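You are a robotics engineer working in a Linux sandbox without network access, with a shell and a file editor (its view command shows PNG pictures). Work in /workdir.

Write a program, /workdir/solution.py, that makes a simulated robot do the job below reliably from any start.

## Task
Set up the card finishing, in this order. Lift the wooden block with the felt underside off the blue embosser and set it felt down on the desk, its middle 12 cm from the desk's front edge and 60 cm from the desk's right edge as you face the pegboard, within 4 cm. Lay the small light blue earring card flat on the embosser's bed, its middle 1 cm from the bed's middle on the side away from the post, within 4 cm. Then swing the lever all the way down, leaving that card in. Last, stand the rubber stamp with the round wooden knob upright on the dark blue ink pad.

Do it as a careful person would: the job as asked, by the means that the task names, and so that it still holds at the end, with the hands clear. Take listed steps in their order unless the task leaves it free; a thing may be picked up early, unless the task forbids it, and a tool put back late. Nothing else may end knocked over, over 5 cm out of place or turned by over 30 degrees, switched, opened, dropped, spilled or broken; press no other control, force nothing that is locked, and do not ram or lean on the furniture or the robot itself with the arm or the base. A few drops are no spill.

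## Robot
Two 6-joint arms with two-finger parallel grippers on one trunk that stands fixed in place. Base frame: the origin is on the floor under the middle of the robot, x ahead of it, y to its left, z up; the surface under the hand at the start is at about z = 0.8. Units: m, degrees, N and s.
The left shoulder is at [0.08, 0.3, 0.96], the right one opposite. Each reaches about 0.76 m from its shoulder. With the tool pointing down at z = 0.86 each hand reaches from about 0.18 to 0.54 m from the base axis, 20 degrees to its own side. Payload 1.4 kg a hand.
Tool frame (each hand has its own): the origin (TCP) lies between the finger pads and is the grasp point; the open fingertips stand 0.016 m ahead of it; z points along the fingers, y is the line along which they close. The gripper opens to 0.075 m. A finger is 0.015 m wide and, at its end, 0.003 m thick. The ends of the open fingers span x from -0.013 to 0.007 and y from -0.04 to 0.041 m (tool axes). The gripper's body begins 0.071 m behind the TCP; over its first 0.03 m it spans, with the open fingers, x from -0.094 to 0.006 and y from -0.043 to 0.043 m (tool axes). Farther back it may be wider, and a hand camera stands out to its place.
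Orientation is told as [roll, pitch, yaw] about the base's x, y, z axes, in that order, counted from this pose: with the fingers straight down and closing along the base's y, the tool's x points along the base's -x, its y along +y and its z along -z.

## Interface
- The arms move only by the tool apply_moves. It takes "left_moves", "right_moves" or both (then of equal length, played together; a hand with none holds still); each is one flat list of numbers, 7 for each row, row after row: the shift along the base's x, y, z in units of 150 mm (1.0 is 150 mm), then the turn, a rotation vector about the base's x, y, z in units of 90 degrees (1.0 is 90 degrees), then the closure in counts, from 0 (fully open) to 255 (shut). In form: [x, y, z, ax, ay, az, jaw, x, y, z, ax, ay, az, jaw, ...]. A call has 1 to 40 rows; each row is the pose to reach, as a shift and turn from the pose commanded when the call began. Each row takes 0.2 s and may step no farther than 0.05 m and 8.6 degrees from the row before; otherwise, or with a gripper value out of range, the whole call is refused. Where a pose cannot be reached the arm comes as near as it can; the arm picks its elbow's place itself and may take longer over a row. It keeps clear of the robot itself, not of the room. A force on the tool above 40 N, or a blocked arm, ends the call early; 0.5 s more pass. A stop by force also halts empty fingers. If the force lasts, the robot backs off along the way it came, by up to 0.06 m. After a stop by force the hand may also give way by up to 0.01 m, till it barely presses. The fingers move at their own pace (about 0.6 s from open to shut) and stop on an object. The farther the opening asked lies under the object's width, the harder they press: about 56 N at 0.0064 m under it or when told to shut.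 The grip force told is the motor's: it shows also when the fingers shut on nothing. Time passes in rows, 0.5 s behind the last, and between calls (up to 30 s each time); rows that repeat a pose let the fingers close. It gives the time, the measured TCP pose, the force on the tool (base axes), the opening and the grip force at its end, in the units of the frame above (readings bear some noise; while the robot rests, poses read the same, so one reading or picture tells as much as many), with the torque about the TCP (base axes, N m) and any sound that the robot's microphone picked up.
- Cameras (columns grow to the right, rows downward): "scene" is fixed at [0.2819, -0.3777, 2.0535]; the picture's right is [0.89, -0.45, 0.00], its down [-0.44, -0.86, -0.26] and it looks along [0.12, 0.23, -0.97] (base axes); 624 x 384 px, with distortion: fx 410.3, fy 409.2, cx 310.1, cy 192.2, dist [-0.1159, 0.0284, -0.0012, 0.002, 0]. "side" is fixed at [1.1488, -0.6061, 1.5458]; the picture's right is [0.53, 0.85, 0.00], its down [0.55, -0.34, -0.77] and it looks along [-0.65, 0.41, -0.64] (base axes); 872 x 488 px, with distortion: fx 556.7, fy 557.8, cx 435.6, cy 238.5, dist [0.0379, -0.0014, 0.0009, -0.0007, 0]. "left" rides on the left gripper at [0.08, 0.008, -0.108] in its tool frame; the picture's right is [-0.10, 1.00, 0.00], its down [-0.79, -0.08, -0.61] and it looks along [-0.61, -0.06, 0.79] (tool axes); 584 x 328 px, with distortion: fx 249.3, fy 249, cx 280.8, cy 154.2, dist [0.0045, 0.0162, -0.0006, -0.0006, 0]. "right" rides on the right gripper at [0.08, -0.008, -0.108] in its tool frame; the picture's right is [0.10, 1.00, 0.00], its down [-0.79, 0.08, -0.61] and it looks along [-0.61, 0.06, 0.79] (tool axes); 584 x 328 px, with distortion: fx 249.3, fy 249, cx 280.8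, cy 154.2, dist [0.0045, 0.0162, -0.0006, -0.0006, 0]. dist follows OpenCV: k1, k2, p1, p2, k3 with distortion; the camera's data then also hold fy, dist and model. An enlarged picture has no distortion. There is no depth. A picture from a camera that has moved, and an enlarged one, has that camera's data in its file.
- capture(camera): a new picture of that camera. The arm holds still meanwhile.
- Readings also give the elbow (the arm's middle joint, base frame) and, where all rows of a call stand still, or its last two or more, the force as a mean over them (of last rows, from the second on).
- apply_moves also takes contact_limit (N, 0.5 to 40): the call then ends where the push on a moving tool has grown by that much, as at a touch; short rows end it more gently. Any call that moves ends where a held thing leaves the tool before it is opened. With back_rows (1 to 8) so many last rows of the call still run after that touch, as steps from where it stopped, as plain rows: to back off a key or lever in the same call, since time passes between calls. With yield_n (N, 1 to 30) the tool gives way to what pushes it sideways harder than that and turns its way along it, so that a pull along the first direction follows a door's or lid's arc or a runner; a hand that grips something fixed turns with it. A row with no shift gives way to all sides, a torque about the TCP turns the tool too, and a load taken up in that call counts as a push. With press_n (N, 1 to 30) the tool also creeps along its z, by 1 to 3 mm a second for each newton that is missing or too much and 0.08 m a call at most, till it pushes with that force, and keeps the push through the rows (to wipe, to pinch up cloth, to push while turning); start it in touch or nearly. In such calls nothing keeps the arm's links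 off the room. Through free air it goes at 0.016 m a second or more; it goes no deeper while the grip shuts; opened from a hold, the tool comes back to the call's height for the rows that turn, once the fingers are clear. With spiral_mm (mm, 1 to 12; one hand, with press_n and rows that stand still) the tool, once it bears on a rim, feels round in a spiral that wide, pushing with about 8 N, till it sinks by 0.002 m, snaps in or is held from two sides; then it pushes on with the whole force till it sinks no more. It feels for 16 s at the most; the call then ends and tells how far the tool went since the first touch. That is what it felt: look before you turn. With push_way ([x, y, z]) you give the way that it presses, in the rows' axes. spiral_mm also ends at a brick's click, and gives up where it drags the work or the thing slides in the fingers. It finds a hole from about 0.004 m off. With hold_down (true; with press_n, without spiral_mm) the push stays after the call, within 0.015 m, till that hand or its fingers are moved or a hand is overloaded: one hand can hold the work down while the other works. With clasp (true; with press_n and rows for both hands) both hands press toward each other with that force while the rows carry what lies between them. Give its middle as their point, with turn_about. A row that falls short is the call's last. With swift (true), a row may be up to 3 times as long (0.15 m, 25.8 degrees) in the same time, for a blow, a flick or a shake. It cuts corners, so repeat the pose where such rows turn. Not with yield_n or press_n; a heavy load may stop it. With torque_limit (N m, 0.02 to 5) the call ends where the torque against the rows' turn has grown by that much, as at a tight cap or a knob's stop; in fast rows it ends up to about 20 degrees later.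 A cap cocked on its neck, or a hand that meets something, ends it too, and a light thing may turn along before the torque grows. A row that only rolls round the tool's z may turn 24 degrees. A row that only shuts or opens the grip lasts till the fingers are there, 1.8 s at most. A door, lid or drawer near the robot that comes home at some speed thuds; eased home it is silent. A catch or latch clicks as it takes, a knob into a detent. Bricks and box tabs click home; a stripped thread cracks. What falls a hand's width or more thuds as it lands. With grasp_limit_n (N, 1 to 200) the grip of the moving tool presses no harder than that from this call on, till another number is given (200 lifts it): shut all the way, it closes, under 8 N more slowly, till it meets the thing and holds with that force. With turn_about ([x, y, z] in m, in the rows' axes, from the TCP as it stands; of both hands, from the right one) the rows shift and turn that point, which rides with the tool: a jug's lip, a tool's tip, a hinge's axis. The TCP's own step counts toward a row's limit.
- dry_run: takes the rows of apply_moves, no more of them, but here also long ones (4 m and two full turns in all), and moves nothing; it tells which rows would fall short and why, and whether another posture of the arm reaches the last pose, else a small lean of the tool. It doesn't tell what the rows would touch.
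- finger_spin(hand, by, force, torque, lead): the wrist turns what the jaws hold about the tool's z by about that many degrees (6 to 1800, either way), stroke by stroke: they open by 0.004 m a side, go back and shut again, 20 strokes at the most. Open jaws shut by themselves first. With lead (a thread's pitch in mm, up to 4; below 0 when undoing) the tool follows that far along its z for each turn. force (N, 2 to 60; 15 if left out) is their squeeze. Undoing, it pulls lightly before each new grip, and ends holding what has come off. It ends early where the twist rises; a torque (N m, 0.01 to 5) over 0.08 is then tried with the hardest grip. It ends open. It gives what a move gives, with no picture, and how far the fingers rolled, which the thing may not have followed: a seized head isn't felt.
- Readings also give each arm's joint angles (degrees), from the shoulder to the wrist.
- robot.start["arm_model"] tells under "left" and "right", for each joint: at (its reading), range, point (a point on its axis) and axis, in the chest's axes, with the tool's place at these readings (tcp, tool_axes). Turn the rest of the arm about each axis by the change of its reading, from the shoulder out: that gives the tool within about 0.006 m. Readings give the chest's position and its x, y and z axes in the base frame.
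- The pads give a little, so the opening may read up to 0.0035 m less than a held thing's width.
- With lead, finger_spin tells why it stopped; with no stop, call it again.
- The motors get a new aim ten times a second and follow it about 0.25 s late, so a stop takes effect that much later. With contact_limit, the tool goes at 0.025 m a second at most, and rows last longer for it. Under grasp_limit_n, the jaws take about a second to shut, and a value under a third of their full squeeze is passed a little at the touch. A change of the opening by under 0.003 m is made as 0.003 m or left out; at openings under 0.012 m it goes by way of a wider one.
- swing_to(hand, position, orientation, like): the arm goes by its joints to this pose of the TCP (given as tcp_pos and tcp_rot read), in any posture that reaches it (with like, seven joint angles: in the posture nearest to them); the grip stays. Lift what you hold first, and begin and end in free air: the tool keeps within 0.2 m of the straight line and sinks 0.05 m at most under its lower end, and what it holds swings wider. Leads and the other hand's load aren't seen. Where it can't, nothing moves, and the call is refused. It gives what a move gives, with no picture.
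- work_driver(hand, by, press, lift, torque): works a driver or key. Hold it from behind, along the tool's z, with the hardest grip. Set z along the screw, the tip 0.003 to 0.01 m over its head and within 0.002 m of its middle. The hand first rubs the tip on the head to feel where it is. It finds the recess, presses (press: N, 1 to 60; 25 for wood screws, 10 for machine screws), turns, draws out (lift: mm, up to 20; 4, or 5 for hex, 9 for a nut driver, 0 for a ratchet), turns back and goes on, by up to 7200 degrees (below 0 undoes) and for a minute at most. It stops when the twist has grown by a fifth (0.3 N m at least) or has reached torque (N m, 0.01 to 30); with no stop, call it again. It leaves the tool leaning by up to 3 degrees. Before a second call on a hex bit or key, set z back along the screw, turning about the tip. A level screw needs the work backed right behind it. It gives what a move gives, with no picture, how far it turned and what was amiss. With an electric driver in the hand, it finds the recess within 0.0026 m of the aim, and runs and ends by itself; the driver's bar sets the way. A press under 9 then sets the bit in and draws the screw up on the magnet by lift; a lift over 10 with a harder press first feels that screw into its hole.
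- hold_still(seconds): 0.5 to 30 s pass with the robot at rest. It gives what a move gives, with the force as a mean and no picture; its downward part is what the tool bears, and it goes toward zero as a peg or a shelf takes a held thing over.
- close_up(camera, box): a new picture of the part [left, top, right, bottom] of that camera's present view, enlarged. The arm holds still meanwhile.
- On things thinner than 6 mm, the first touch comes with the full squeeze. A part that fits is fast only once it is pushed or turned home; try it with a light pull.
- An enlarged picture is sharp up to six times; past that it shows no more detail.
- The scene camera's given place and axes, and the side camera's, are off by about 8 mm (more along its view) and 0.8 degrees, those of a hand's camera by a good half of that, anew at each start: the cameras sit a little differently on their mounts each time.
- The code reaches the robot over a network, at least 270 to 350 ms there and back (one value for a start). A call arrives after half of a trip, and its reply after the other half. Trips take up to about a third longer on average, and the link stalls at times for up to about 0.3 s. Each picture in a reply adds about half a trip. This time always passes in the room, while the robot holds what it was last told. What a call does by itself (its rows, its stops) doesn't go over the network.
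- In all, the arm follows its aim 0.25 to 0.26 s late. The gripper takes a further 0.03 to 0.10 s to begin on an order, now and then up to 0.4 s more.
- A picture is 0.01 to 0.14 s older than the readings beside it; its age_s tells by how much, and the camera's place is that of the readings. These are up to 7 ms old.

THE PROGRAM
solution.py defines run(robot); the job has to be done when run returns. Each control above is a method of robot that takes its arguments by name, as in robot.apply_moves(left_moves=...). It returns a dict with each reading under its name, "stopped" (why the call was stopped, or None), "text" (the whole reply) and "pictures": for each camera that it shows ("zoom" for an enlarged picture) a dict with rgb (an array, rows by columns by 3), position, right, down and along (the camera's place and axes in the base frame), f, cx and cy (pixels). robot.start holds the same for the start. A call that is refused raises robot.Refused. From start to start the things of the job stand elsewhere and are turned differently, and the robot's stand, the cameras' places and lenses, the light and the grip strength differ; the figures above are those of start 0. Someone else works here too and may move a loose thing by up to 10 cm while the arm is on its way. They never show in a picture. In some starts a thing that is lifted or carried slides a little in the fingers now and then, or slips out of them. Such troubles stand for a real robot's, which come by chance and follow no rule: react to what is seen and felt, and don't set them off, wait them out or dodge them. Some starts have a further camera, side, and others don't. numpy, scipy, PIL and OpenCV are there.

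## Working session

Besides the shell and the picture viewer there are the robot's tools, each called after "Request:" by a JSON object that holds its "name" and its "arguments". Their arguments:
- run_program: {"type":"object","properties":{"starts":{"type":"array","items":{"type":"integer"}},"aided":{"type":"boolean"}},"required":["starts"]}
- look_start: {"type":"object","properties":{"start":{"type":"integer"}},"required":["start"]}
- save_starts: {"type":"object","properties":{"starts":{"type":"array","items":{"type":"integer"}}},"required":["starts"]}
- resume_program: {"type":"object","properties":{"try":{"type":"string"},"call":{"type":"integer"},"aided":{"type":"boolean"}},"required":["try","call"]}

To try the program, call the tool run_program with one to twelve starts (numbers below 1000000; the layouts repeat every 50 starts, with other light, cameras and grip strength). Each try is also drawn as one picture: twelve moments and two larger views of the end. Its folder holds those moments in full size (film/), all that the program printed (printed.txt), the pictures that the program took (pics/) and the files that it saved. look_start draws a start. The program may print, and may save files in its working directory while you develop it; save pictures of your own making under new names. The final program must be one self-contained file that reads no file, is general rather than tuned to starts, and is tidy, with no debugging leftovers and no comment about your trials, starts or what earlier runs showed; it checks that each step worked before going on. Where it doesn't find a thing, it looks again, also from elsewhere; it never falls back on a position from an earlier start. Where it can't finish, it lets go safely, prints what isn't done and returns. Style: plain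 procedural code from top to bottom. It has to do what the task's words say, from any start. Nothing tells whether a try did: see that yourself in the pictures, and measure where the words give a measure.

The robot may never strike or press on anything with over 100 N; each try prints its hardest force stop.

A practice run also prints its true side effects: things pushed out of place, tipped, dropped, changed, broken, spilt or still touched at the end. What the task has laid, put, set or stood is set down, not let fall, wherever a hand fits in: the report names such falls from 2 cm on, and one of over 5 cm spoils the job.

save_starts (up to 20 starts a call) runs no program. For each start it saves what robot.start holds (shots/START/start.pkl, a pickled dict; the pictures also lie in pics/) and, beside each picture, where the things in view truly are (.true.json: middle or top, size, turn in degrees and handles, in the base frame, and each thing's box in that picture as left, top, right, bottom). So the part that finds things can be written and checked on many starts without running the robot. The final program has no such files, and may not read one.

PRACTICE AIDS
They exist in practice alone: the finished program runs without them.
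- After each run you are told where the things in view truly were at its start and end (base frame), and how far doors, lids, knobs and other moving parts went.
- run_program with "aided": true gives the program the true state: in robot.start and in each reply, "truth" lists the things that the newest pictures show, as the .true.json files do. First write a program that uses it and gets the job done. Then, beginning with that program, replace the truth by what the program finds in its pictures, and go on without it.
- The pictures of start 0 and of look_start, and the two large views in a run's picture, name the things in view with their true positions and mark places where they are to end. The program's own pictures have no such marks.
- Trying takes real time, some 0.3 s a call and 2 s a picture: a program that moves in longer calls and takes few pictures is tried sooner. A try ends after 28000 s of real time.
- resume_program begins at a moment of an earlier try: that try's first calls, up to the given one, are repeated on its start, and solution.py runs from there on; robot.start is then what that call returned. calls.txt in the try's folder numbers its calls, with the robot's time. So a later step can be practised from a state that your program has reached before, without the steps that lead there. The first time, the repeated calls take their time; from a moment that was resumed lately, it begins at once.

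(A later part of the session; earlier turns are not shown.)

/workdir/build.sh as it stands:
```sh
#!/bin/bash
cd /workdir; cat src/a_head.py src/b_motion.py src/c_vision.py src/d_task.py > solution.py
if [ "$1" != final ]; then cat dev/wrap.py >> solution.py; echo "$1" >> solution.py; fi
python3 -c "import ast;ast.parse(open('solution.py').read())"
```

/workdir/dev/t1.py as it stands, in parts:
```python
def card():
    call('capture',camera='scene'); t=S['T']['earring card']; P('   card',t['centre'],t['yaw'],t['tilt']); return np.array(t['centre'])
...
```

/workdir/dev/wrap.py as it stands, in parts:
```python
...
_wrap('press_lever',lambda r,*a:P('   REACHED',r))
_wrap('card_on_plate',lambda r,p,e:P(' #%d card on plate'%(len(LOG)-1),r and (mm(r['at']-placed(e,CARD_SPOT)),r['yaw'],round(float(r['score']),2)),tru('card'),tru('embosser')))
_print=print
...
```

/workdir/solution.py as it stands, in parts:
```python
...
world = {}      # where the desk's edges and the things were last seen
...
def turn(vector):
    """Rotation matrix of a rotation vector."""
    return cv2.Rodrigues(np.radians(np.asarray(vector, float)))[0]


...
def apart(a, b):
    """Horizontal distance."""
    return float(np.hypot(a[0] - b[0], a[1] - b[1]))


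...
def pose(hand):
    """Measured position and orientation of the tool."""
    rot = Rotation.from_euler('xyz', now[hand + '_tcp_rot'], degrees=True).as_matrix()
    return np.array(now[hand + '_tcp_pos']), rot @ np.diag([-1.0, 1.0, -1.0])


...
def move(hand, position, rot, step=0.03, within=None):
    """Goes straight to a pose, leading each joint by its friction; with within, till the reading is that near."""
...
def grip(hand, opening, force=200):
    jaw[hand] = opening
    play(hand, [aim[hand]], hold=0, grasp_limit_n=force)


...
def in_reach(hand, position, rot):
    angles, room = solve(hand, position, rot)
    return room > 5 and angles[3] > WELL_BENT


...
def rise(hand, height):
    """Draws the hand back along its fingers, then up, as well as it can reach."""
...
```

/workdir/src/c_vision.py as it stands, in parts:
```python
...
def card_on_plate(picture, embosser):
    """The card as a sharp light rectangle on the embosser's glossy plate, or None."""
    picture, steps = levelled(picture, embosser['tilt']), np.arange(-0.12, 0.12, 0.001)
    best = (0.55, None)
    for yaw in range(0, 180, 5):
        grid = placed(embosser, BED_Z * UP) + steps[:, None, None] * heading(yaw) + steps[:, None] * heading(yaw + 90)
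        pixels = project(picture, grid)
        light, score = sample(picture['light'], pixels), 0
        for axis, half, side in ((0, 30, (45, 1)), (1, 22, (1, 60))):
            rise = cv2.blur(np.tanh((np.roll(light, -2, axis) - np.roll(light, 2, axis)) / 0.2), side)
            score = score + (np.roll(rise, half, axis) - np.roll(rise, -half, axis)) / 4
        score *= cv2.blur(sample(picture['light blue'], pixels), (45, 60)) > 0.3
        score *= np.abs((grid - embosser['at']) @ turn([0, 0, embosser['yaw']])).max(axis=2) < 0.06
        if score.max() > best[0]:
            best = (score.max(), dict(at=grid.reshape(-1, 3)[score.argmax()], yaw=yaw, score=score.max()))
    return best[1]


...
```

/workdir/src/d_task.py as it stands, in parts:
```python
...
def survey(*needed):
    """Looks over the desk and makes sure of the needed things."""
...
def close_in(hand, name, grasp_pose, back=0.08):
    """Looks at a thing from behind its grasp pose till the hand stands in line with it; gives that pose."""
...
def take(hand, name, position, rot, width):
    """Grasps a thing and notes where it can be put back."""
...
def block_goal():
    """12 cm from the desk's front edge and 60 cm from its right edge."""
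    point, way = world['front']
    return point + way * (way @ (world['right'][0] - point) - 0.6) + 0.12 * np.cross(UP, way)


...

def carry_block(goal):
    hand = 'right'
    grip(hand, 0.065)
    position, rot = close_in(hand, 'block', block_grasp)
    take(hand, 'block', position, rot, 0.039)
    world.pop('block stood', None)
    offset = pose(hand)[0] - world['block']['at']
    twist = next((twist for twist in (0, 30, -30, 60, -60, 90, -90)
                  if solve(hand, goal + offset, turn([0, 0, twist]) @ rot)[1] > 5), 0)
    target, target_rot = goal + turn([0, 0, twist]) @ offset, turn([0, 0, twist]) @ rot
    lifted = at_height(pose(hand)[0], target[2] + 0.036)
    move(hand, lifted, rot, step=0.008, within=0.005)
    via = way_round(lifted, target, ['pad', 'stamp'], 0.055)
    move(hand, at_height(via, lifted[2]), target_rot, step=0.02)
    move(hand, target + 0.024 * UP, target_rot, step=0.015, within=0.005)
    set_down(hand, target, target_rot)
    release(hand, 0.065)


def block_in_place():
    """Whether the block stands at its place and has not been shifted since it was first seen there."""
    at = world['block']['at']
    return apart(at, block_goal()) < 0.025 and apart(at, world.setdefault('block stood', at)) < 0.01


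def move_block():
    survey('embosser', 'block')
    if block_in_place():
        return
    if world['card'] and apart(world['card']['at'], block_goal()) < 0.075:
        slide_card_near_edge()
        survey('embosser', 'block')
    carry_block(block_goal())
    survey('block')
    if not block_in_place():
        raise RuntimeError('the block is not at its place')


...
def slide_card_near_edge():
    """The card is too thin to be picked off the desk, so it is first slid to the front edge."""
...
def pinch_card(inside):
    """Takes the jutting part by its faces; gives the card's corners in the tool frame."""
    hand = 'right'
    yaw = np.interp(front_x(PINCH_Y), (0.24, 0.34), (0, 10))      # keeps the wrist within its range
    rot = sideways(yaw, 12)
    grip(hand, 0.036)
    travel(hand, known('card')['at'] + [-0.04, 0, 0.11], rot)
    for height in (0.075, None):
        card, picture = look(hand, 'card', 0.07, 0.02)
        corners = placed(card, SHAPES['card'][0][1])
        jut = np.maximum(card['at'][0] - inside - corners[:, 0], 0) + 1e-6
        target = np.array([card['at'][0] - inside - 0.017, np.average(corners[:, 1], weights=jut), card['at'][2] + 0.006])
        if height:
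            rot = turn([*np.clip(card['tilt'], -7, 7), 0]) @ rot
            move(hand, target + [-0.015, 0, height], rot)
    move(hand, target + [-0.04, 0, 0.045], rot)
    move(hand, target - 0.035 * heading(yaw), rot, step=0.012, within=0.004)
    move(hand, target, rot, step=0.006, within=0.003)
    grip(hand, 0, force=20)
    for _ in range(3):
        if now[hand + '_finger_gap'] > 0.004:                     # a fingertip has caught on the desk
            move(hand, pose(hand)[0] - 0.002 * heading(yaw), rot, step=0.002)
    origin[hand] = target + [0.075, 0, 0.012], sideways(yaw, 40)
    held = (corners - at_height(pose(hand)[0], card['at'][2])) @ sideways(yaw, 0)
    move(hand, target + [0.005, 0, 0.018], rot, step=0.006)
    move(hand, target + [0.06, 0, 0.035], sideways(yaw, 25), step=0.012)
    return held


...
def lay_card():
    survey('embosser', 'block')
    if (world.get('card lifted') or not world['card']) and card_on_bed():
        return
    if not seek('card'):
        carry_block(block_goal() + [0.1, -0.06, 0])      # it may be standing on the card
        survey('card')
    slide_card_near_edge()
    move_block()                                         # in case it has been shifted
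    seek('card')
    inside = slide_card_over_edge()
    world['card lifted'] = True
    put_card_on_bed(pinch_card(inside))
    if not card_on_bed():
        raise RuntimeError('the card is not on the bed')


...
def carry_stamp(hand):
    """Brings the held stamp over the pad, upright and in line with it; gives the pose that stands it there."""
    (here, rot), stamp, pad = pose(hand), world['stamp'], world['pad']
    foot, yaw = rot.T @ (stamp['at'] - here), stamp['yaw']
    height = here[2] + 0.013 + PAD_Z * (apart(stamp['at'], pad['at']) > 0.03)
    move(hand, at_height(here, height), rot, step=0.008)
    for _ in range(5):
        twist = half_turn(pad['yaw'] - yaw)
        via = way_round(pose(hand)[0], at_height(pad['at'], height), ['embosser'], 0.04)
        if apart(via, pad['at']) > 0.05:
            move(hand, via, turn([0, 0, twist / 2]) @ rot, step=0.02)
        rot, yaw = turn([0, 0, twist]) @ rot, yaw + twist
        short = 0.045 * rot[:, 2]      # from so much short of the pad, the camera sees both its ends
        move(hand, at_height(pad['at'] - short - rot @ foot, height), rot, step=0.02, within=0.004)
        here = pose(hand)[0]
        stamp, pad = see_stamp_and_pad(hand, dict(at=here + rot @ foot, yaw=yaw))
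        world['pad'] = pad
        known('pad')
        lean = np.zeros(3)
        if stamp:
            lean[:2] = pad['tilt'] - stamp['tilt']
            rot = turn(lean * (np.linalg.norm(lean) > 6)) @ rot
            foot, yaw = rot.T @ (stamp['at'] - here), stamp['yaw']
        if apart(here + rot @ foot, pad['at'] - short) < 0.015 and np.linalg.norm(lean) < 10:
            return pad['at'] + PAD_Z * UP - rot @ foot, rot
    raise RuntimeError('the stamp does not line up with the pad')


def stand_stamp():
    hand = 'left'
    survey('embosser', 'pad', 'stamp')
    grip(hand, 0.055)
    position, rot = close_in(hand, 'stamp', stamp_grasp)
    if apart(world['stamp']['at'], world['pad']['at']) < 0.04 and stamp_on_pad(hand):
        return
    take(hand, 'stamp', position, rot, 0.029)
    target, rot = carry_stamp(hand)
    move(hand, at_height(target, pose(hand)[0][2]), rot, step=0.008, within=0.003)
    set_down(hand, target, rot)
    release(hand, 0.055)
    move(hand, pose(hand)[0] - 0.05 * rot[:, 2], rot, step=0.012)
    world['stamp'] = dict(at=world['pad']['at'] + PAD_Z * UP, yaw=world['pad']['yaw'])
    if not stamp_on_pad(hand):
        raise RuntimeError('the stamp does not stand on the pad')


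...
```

```bash
cd /workdir && python3 dev/acc.py 037 038 039
```

```text
037_start0    block [7 7]     goal est [3 11]    seen off [13 -8]   | card [4 -2]    emb [0 0]    lev 43.8 | stamp [-11 -3]  dyaw 0 z 854 t 633
037_start1    block [-10 8]   goal est [-6 13]   seen off [-11 5]   | card [-2 2]    emb [0 0]    lev 43.9 | stamp [-14 2]   dyaw -1 z 854 t 608
037_start25   block [14 16]   goal est [12 7]    seen off [4 17]    | card [6 4]     emb [18 9]   lev 43.3 | stamp [10 1]    dyaw -1 z 854 t 482
037_start26   block [-6 5]    goal est [-5 4]    seen off [0 13]    | card [-3 4]    emb [0 0]    lev 43.7 | stamp [11 -0]   dyaw 1 z 854 t 480
037_start29   block [-5 13]   goal est [-0 14]   seen off [-8 1]    | card [-0 2]    emb [0 0]    lev 43.8 | stamp [2 7]     dyaw 0 z 854 t 557
037_start32   block [1 7]     goal est [1 -2]    seen off [7 17]    | card [-3 3]    emb [0 0]    lev 45.0 | stamp [-13 -3]  dyaw -4 z 854 t 447
037_start35   block [-6 1]    goal est [-1 3]    seen off [-16 6]   | card [-7 0]    emb [0 0]    lev 43.8 | stamp [7 11]    dyaw -2 z 854 t 557
037_start8    block [-28 0]   goal est [-7 5]    seen off [-23 5]   | card [-7 1]    emb [0 0]    lev 43.8 | stamp [7 -1]    dyaw -1 z 854 t 431
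038_start10   block [-10 -16] goal est [-8 -15]  seen off [-6 -2]   | card [-7 2]    emb [0 0]    lev 43.8 | stamp [-1 7]    dyaw -2 z 854 t 448
038_start13   block [3 25]    goal est [-1 26]   seen off [9 15]    | card [-1 4]    emb [0 0]    lev 43.7 | stamp [-2 2]    dyaw -1 z 854 t 467
038_start14   block [6 10]    goal est [3 4]     seen off [13 13]   | card [4 -4]    emb [-5 0]   lev 43.5 | stamp [2 -1]    dyaw 2 z 854 t 431
038_start15   block [6 11]    goal est [3 4]     seen off [12 18]   | card [4 5]     emb [0 0]    lev 43.3 | stamp [-3 -1]   dyaw 2 z 854 t 468
038_start17   block [-6 12]   goal est [-7 12]   seen off [6 5]     | card [5 -2]    emb [0 0]    lev 43.4 | stamp [-6 1]    dyaw -3 z 854 t 591
038_start18   block [-2 -11]  goal est [-5 -10]  seen off [2 -10]   | card [-11 0]   emb [0 0]    lev 43.9 | stamp [2 7]     dyaw 0 z 854 t 439
038_start19   block [-2 15]   goal est [3 19]    seen off [-4 3]    | card [-7 0]    emb [0 0]    lev 43.9 | stamp [-5 -8]   dyaw 4 z 854 t 432
038_start22   block [-1 -13]  goal est [-2 -12]  seen off [7 -9]    | card [-2 0]    emb [0 0]    lev 43.6 | stamp [2 -0]    dyaw 0 z 854 t 503
038_start23   block [3 5]     goal est [2 -0]    seen off [10 8]    | card [8 2]     emb [1 0]    lev 43.0 | stamp [-2 4]    dyaw 2 z 854 t 452
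038_start24   block [10 7]    goal est [7 1]     seen off [9 17]    | card [6 3]     emb [0 0]    lev 43.2 | stamp [1 4]     dyaw -5 z 854 t 452
039_start27   block [-6 9]    goal est [-4 10]   seen off [-6 12]   | card [-0 5]    emb [0 0]    lev 43.6 | stamp [0 6]     dyaw -4 z 854 t 460
039_start28   block [0 11]    goal est [2 12]    seen off [6 6]     | card [-0 2]    emb [0 0]    lev 43.7 | stamp [1 -4]    dyaw -4 z 854 t 479
039_start30   block [16 -4]   goal est [9 -11]   seen off [23 7]    | card [11 3]    emb [0 0]    lev 43.2 | stamp [-2 1]    dyaw 4 z 854 t 567
039_start31   block [3 13]    goal est [0 11]    seen off [5 17]    | card [4 3]     emb [0 0]    lev 43.5 | stamp [4 1]     dyaw 2 z 854 t 470
039_start33   block [0 -5]    goal est [4 -11]   seen off [-1 16]   | card [-3 1]    emb [0 0]    lev 43.6 | stamp [-6 8]    dyaw -1 z 854 t 456
039_start34   block [-9 -13]  goal est [-6 -10]  seen off [-5 -12]  | card [-12 1]   emb [0 0]    lev 43.9 | stamp [-0 -5]   dyaw -1 z 854 t 519
039_start36   block [7 25]    goal est [6 19]    seen off [-4 22]   | card [5 5]     emb [0 0]    lev 43.8 | stamp [1 6]     dyaw -1 z 854 t 465
039_start37   block [-4 -1]   goal est [-1 -2]   seen off [4 6]     | card [1 3]     emb [0 0]    lev 43.9 | stamp [2 3]     dyaw -1 z 854 t 440
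039_start38   block [12 -2]   goal est [10 -5]   seen off [-1 1]    | card [4 6]     emb [0 0]    lev 43.5 | stamp [3 2]     dyaw 1 z 854 t 432
039_start60   block [4 8]     goal est [0 7]     seen off [6 1]     | card [-9 -1]   emb [0 0]    lev 43.9 | stamp [-3 5]    dyaw 2 z 854 t 429
```

```bash
cd /workdir && sed -n '/== move_block/,/== lay_card/p' runs/037_start8/log.txt | cut -c1-150 | head -30; sed -n '/== move_block/,/== lay_card/p' runs/039_start30/log.txt | cut -c1-150 | head -30
```

```text
== move_block #15 t=39
 #19 travel right [112 -595 1000] err [1 -1 -3] q [-80   7   0  92  71  90   0]
 #21 grip 0.065 -> 0.0651 0.0 block[545 -95 829] y-90 t0
 #24 travel right [541 -150 896] err [0 -3 4] q [  7  51   0  53  69  46 -81]
 #25 right sees block [544 -91 810] y-87 tilt -0 -2 a0.94 v1.00 err [-1 4 -2] yaw 3
 #26 move [546 -130 871] err [1 0 -0] 0  
 #27 right sees block [545 -90 809] y-87 tilt -0 -2 a0.81 v1.00 err [0 5 -3] yaw 3
 #28 move [546 -95 836] err [-2 -0 -2] 0 * 
 #29 grip 0.000 -> 0.0396 30.3 block[540 -95 830] y-91 t3
 #30 move [544 -96 858] err [0 -0 1] 0 * block[540 -95 857] y-90 t3
 #31 move [452 -301 858] err [-2 -0 -1] 0  block[447 -300 856] y-90 t2
 #32 move [452 -301 846] err [-1 1 -3] 0 * block[448 -300 842] y-91 t2
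 #33 move [452 -301 812] err [-1 0 6] 0  block[448 -300 818] y-90 t2
 #34 move [452 -301 802] err [0 1 15] 1  block[448 -300 818] y-91 t2
 #36 grip 0.065 -> 0.0653 0.1 block[449 -300 817] y-91 t0
 #41 travel right [112 -595 1000] err [1 -0 -2] q [-80   7   0  92  71  90   0]
 #42 scene sees block NONE
== lay_card #42 t=108
== move_block #82 t=195
 #85 travel right [112 -595 1000] err [1 -1 -2] q [-80   7   0  92  72  90   0]
 #86 scene sees block NONE
== slide_card_over_edge #86 t=203
 #87 grip 0.000 -> 0.0 25.3 
 #89 travel right [413 -552 880] err [-2 0 4] q [-40  45   0  64  71  90  50]
 #90 right sees card [383 -574 800] y-71 tilt -0 1 a0.98 v0.83 err [-1 2 -0] yaw 5
 #91 move [392 -576 824] err [-1 1 -2] 0 * 
 #102 drag [392 -574 800] [-34 -2 0] card[353 -580 800] y-166 t0
 #104 travel right [413 -556 880] err [-1 0 3] q [-40  46   0  63  71  90  49]
 #105 right sees card [353 -581 799] y-72 tilt -0 2 a1.00 v1.00 err [-0 -1 -1] yaw 4
== pinch_card #105 t=234 0.0126598086877231
== move_block #53 t=124
 #56 travel right [112 -596 1000] err [1 -0 -2] q [-80   7   0  92  72  90   0]
 #58 grip 0.065 -> 0.0651 0.0 block[495 -95 829] y-90 t0
 #61 travel right [506 -158 896] err [0 -3 3] q [  7  42   0  69  65  46 -85]
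 #62 right sees block [495 -96 813] y-92 tilt -2 0 a0.94 v1.00 err [0 -1 1] yaw -2
 #63 move [494 -135 874] err [-1 0 -1] 0  
 #64 right sees block [494 -91 813] y-93 tilt -1 0 a0.91 v1.00 err [-1 4 1] yaw -3
 #65 move [494 -96 840] err [-2 -0 -1] 0 * 
 #66 grip 0.000 -> 0.0394 26.1 block[495 -95 829] y-90 t1
 #67 move [492 -97 859] err [-0 -1 -3] 1 * block[495 -95 848] y-90 t1
 #68 move [417 -316 859] err [-2 2 2] 1  block[423 -302 861] y-91 t3
 #70 move [417 -316 847] err [2 -1 0] 0 * block[427 -305 847] y-91 t3
 #71 move [417 -316 813] err [0 -0 5] 0  block[425 -305 819] y-91 t3
 #72 move [417 -316 803] err [1 0 12] 1  block[426 -304 817] y-91 t1
 #74 grip 0.065 -> 0.0655 0.0 block[426 -304 817] y-92 t0
 #79 travel right [112 -596 1000] err [1 -0 -2] q [-80   7   0  92  71  90   0]
 #80 scene sees block NONE
== lay_card #80 t=194
== move_block #85 t=204
 #88 travel right [112 -596 1000] err [2 0 -3] q [-80   7   0  92  71  90   0]
 #89 scene sees block NONE
== slide_card_over_edge #89 t=213
 #90 grip 0.000 -> 0.0 39.2 
 #92 travel right [382 -562 880] err [-1 0 2] q [-44  41   0  72  67  90  46]
 #93 right sees card [355 -586 800] y-46 tilt -1 -1 a0.96 v0.75 err [-5 -11 0] yaw -5
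 #94 move [364 -589 824] err [-0 2 -2] 0 * 
 #105 drag [364 -587 800] [-34 4 -0] card[329 -570 800] y48 t0
 #107 travel right [382 -562 880] err [1 1 3] q [-44  41   0  71  68  90  46]
 #108 right sees card [325 -577 797] y-47 tilt -3 0 a0.98 v1.00 err [-4 -7 -3] yaw -5
 #109 move [334 -580 821] err [-1 -1 -1] 0 * 
```

```bash
cd /workdir && cat dev/trk.py; python3 dev/trk.py 037_start8 block | cut -c1-200; sed -n '/== lay_card/,/== move_block/p' runs/037_start8/log.txt | cut -c1-150 | head -40
```

```text
# when one thing moved (>2 mm or 3 deg), with the step that ran
import sys,glob,pickle,numpy as np
d=glob.glob('/workdir/runs/%s'%sys.argv[1])[0]; L=pickle.load(open(d+'/log.pkl','rb')); S=pickle.load(open(d+'/state.pkl','rb'))['state']; last=None
for i,(c,k,o) in enumerate(L):
    for t in o.get('truth') or []:
        if sys.argv[2] in t['name'] and 'centre' in t and 'yaw' in t:
            p=np.array(t['centre'])
            if last and (np.linalg.norm(p-last[1])>.002 or abs(t['yaw']-last[2])>3): print('#%d-%d'%(last[0],i),[s[0] for s in S if s[1]<i][-1],p,t['yaw'],t['tilt'],'R',o.get('right_tcp_pos'))
            last=(i,p,t['yaw'])
#28-29 move_block [ 0.54  -0.095  0.83 ] -91.0 3 R [0.544, -0.0958, 0.8313]
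#29-30 move_block [ 0.54  -0.095  0.857] -90.0 3 R [0.5443, -0.0962, 0.8592]
#30-31 move_block [ 0.447 -0.3    0.856] -90.0 2 R [0.4497, -0.3014, 0.857]
#31-32 move_block [ 0.448 -0.3    0.842] -91.0 2 R [0.4502, -0.3008, 0.843]
#32-33 move_block [ 0.448 -0.3    0.818] -90.0 2 R [0.4505, -0.301, 0.8177]
#60-61 slide_card_near_edge [ 0.432 -0.3    0.817] -102.0 0 R [0.4391, -0.3987, 0.8125]
== lay_card #42 t=108
 #43 scene sees block NONE
== slide_card_near_edge #43 t=108
 #44 grip 0.000 -> 0.0 25.6 
 #46 travel right [398 -195 870] err [1 -1 3] q [ 18  11   0 118  28  97  17]
 #47 right sees card [433 -197 796] y-48 tilt -2 1 a0.98 v1.00 err [1 3 -4] yaw 4
 #49 move [423 -197 820] err [2 0 0] 0 * 
 #54 drag [427 -197 796] [155 -13 0] card[567 -205 800] y-139 t0
 #56 travel right [559 -210 866] err [-1 0 -5] q [11 44  0 70 42 94 10]
 #57 right sees card [568 -204 797] y-45 tilt -2 0 a1.00 v1.00 err [1 1 -3] yaw 4
 #59 move [567 -200 820] err [1 1 -1] 0 * 
 #66 drag [572 -200 797] [-180 -206 0] card[420 -401 800] y-157 t0
 #68 travel right [390 -411 873] err [-0 1 2] q [-22  28   0  93  58  90  23]
 #69 right sees card [417 -399 796] y-63 tilt -1 1 a0.96 v0.84 err [-3 2 -4] yaw 4
 #71 travel right [419 -399 872] err [-1 -2 2] q [-14  34   0  84  61  90 -14]
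 #72 right sees card [420 -400 797] y-63 tilt -1 1 a1.00 v0.92 err [0 1 -3] yaw 4
 #73 move [423 -394 821] err [-1 2 -2] 0 * 
 #79 drag [421 -394 797] [-37 -199 0] card[384 -576 800] y-166 t0
 #81 travel right [384 -601 873] err [1 2 4] q [-43  54   0  50  76  90   2]
 #82 right sees card [379 -575 799] y-72 tilt -1 1 a1.00 v1.00 err [-5 1 -1] yaw 4
== move_block #82 t=195
```

```bash
cd /workdir && cp -r src src_bak_039 && python3 - <<'E'
import re
p='src/d_task.py'; s=open(p).read()
def rep(a,b):
    global s
    assert s.count(a)==1,(s.count(a),a); s=s.replace(a,b)
rep('''def carry_block(goal):
    hand = 'right'
    grip(hand, 0.065)
    position, rot = close_in(hand, 'block', block_grasp)
    take(hand, 'block', position, rot, 0.039)
''','''def reach_block():
    grip('right', 0.065)
    return close_in('right', 'block', block_grasp)


def carry_block(grasp, goal):
    hand, (position, rot) = 'right', grasp
    take(hand, 'block', position, rot, 0.039)
''')
rep('''    return apart(at, block_goal()) < 0.025 and apart(at, world.setdefault('block stood', at)) < 0.01
''','''    if apart(at, block_goal()) < 0.025:
        world.setdefault('block stood', at)
    return 'block stood' in world and apart(at, world['block stood']) < 0.01
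''')
rep('''    carry_block(block_goal())
    survey('block')
''','''    from_afar, grasp = world['block']['at'], reach_block()
    if apart(world['block']['at'], block_goal()) < 0.012:      # seen from close by, it is there after all
        world['block stood'] = from_afar
    else:
        carry_block(grasp, block_goal())
    survey('block')
''')
rep('''        carry_block(block_goal() + [0.1, -0.06, 0])      # it may be standing on the card
        survey('card')
    slide_card_near_edge()
    move_block()                                         # in case it has been shifted
''','''        carry_block(reach_block(), block_goal() + [0.1, -0.06, 0])      # it may be standing on the card
        survey('card')
    slide_card_near_edge()
    move_block()      # in case it has been shifted
''')
rep('''        lean = np.zeros(3)
        if stamp:
            lean[:2] = pad['tilt'] - stamp['tilt']
            rot = turn(lean * (np.linalg.norm(lean) > 6)) @ rot
            foot, yaw = rot.T @ (stamp['at'] - here), stamp['yaw']
        if apart(here + rot @ foot, pad['at'] - short) < 0.015 and np.linalg.norm(lean) < 10:
''','''        leaning = False
        if stamp:      # it may have slid in the fingers; a small lean rights itself when they open
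            lean = np.r_[pad['tilt'] - stamp['tilt'], 0]
            leaning = (stamp['agree'] > 0.85 and np.linalg.norm(lean) > 10
                       and in_reach(hand, here + short * [1, 1, 0], turn(lean) @ rot))
            rot = turn(lean * leaning) @ rot
            foot, yaw = rot.T @ (stamp['at'] - here), stamp['yaw']
        if apart(here + rot @ foot, pad['at'] - short) < 0.015 and not leaning:
''')
rep('''    move(hand, pose(hand)[0] - 0.05 * rot[:, 2], rot, step=0.012)
    world['stamp'] = dict''','''    rise(hand, pose(hand)[0][2] + 0.045)
    world['stamp'] = dict''')
rep('''        target = np.array([card['at'][0] - inside - 0.017, np.average(corners[:, 1], weights=jut), card['at'][2] + 0.006])
''','''        target = card['at'] + [-inside - 0.017, 0, 0.006]
        target[1] = np.average(corners[:, 1], weights=jut)
''')
open(p,'w').write(s)
p='src/c_vision.py'; s=open(p).read()
rep("yaw=yaw, score=score.max()))","yaw=yaw))")
open(p,'w').write(s)
p='dev/wrap.py'; s=open(p).read()
rep(",r['yaw'],round(float(r['score']),2))",",r['yaw'])")
open(p,'w').write(s)
E
./build.sh; awk 'length>120{print FILENAME": "FNR": "length}' src/*.py; tail -3 solution.py | cut -c1-100
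```

```text
            for p in (o.get('pictures') or {}).values(): p['rgb']=cv2.imencode('.png',p['rgb'])[1]
        pickle.dump(LOG,open('log.pkl','wb'))
```

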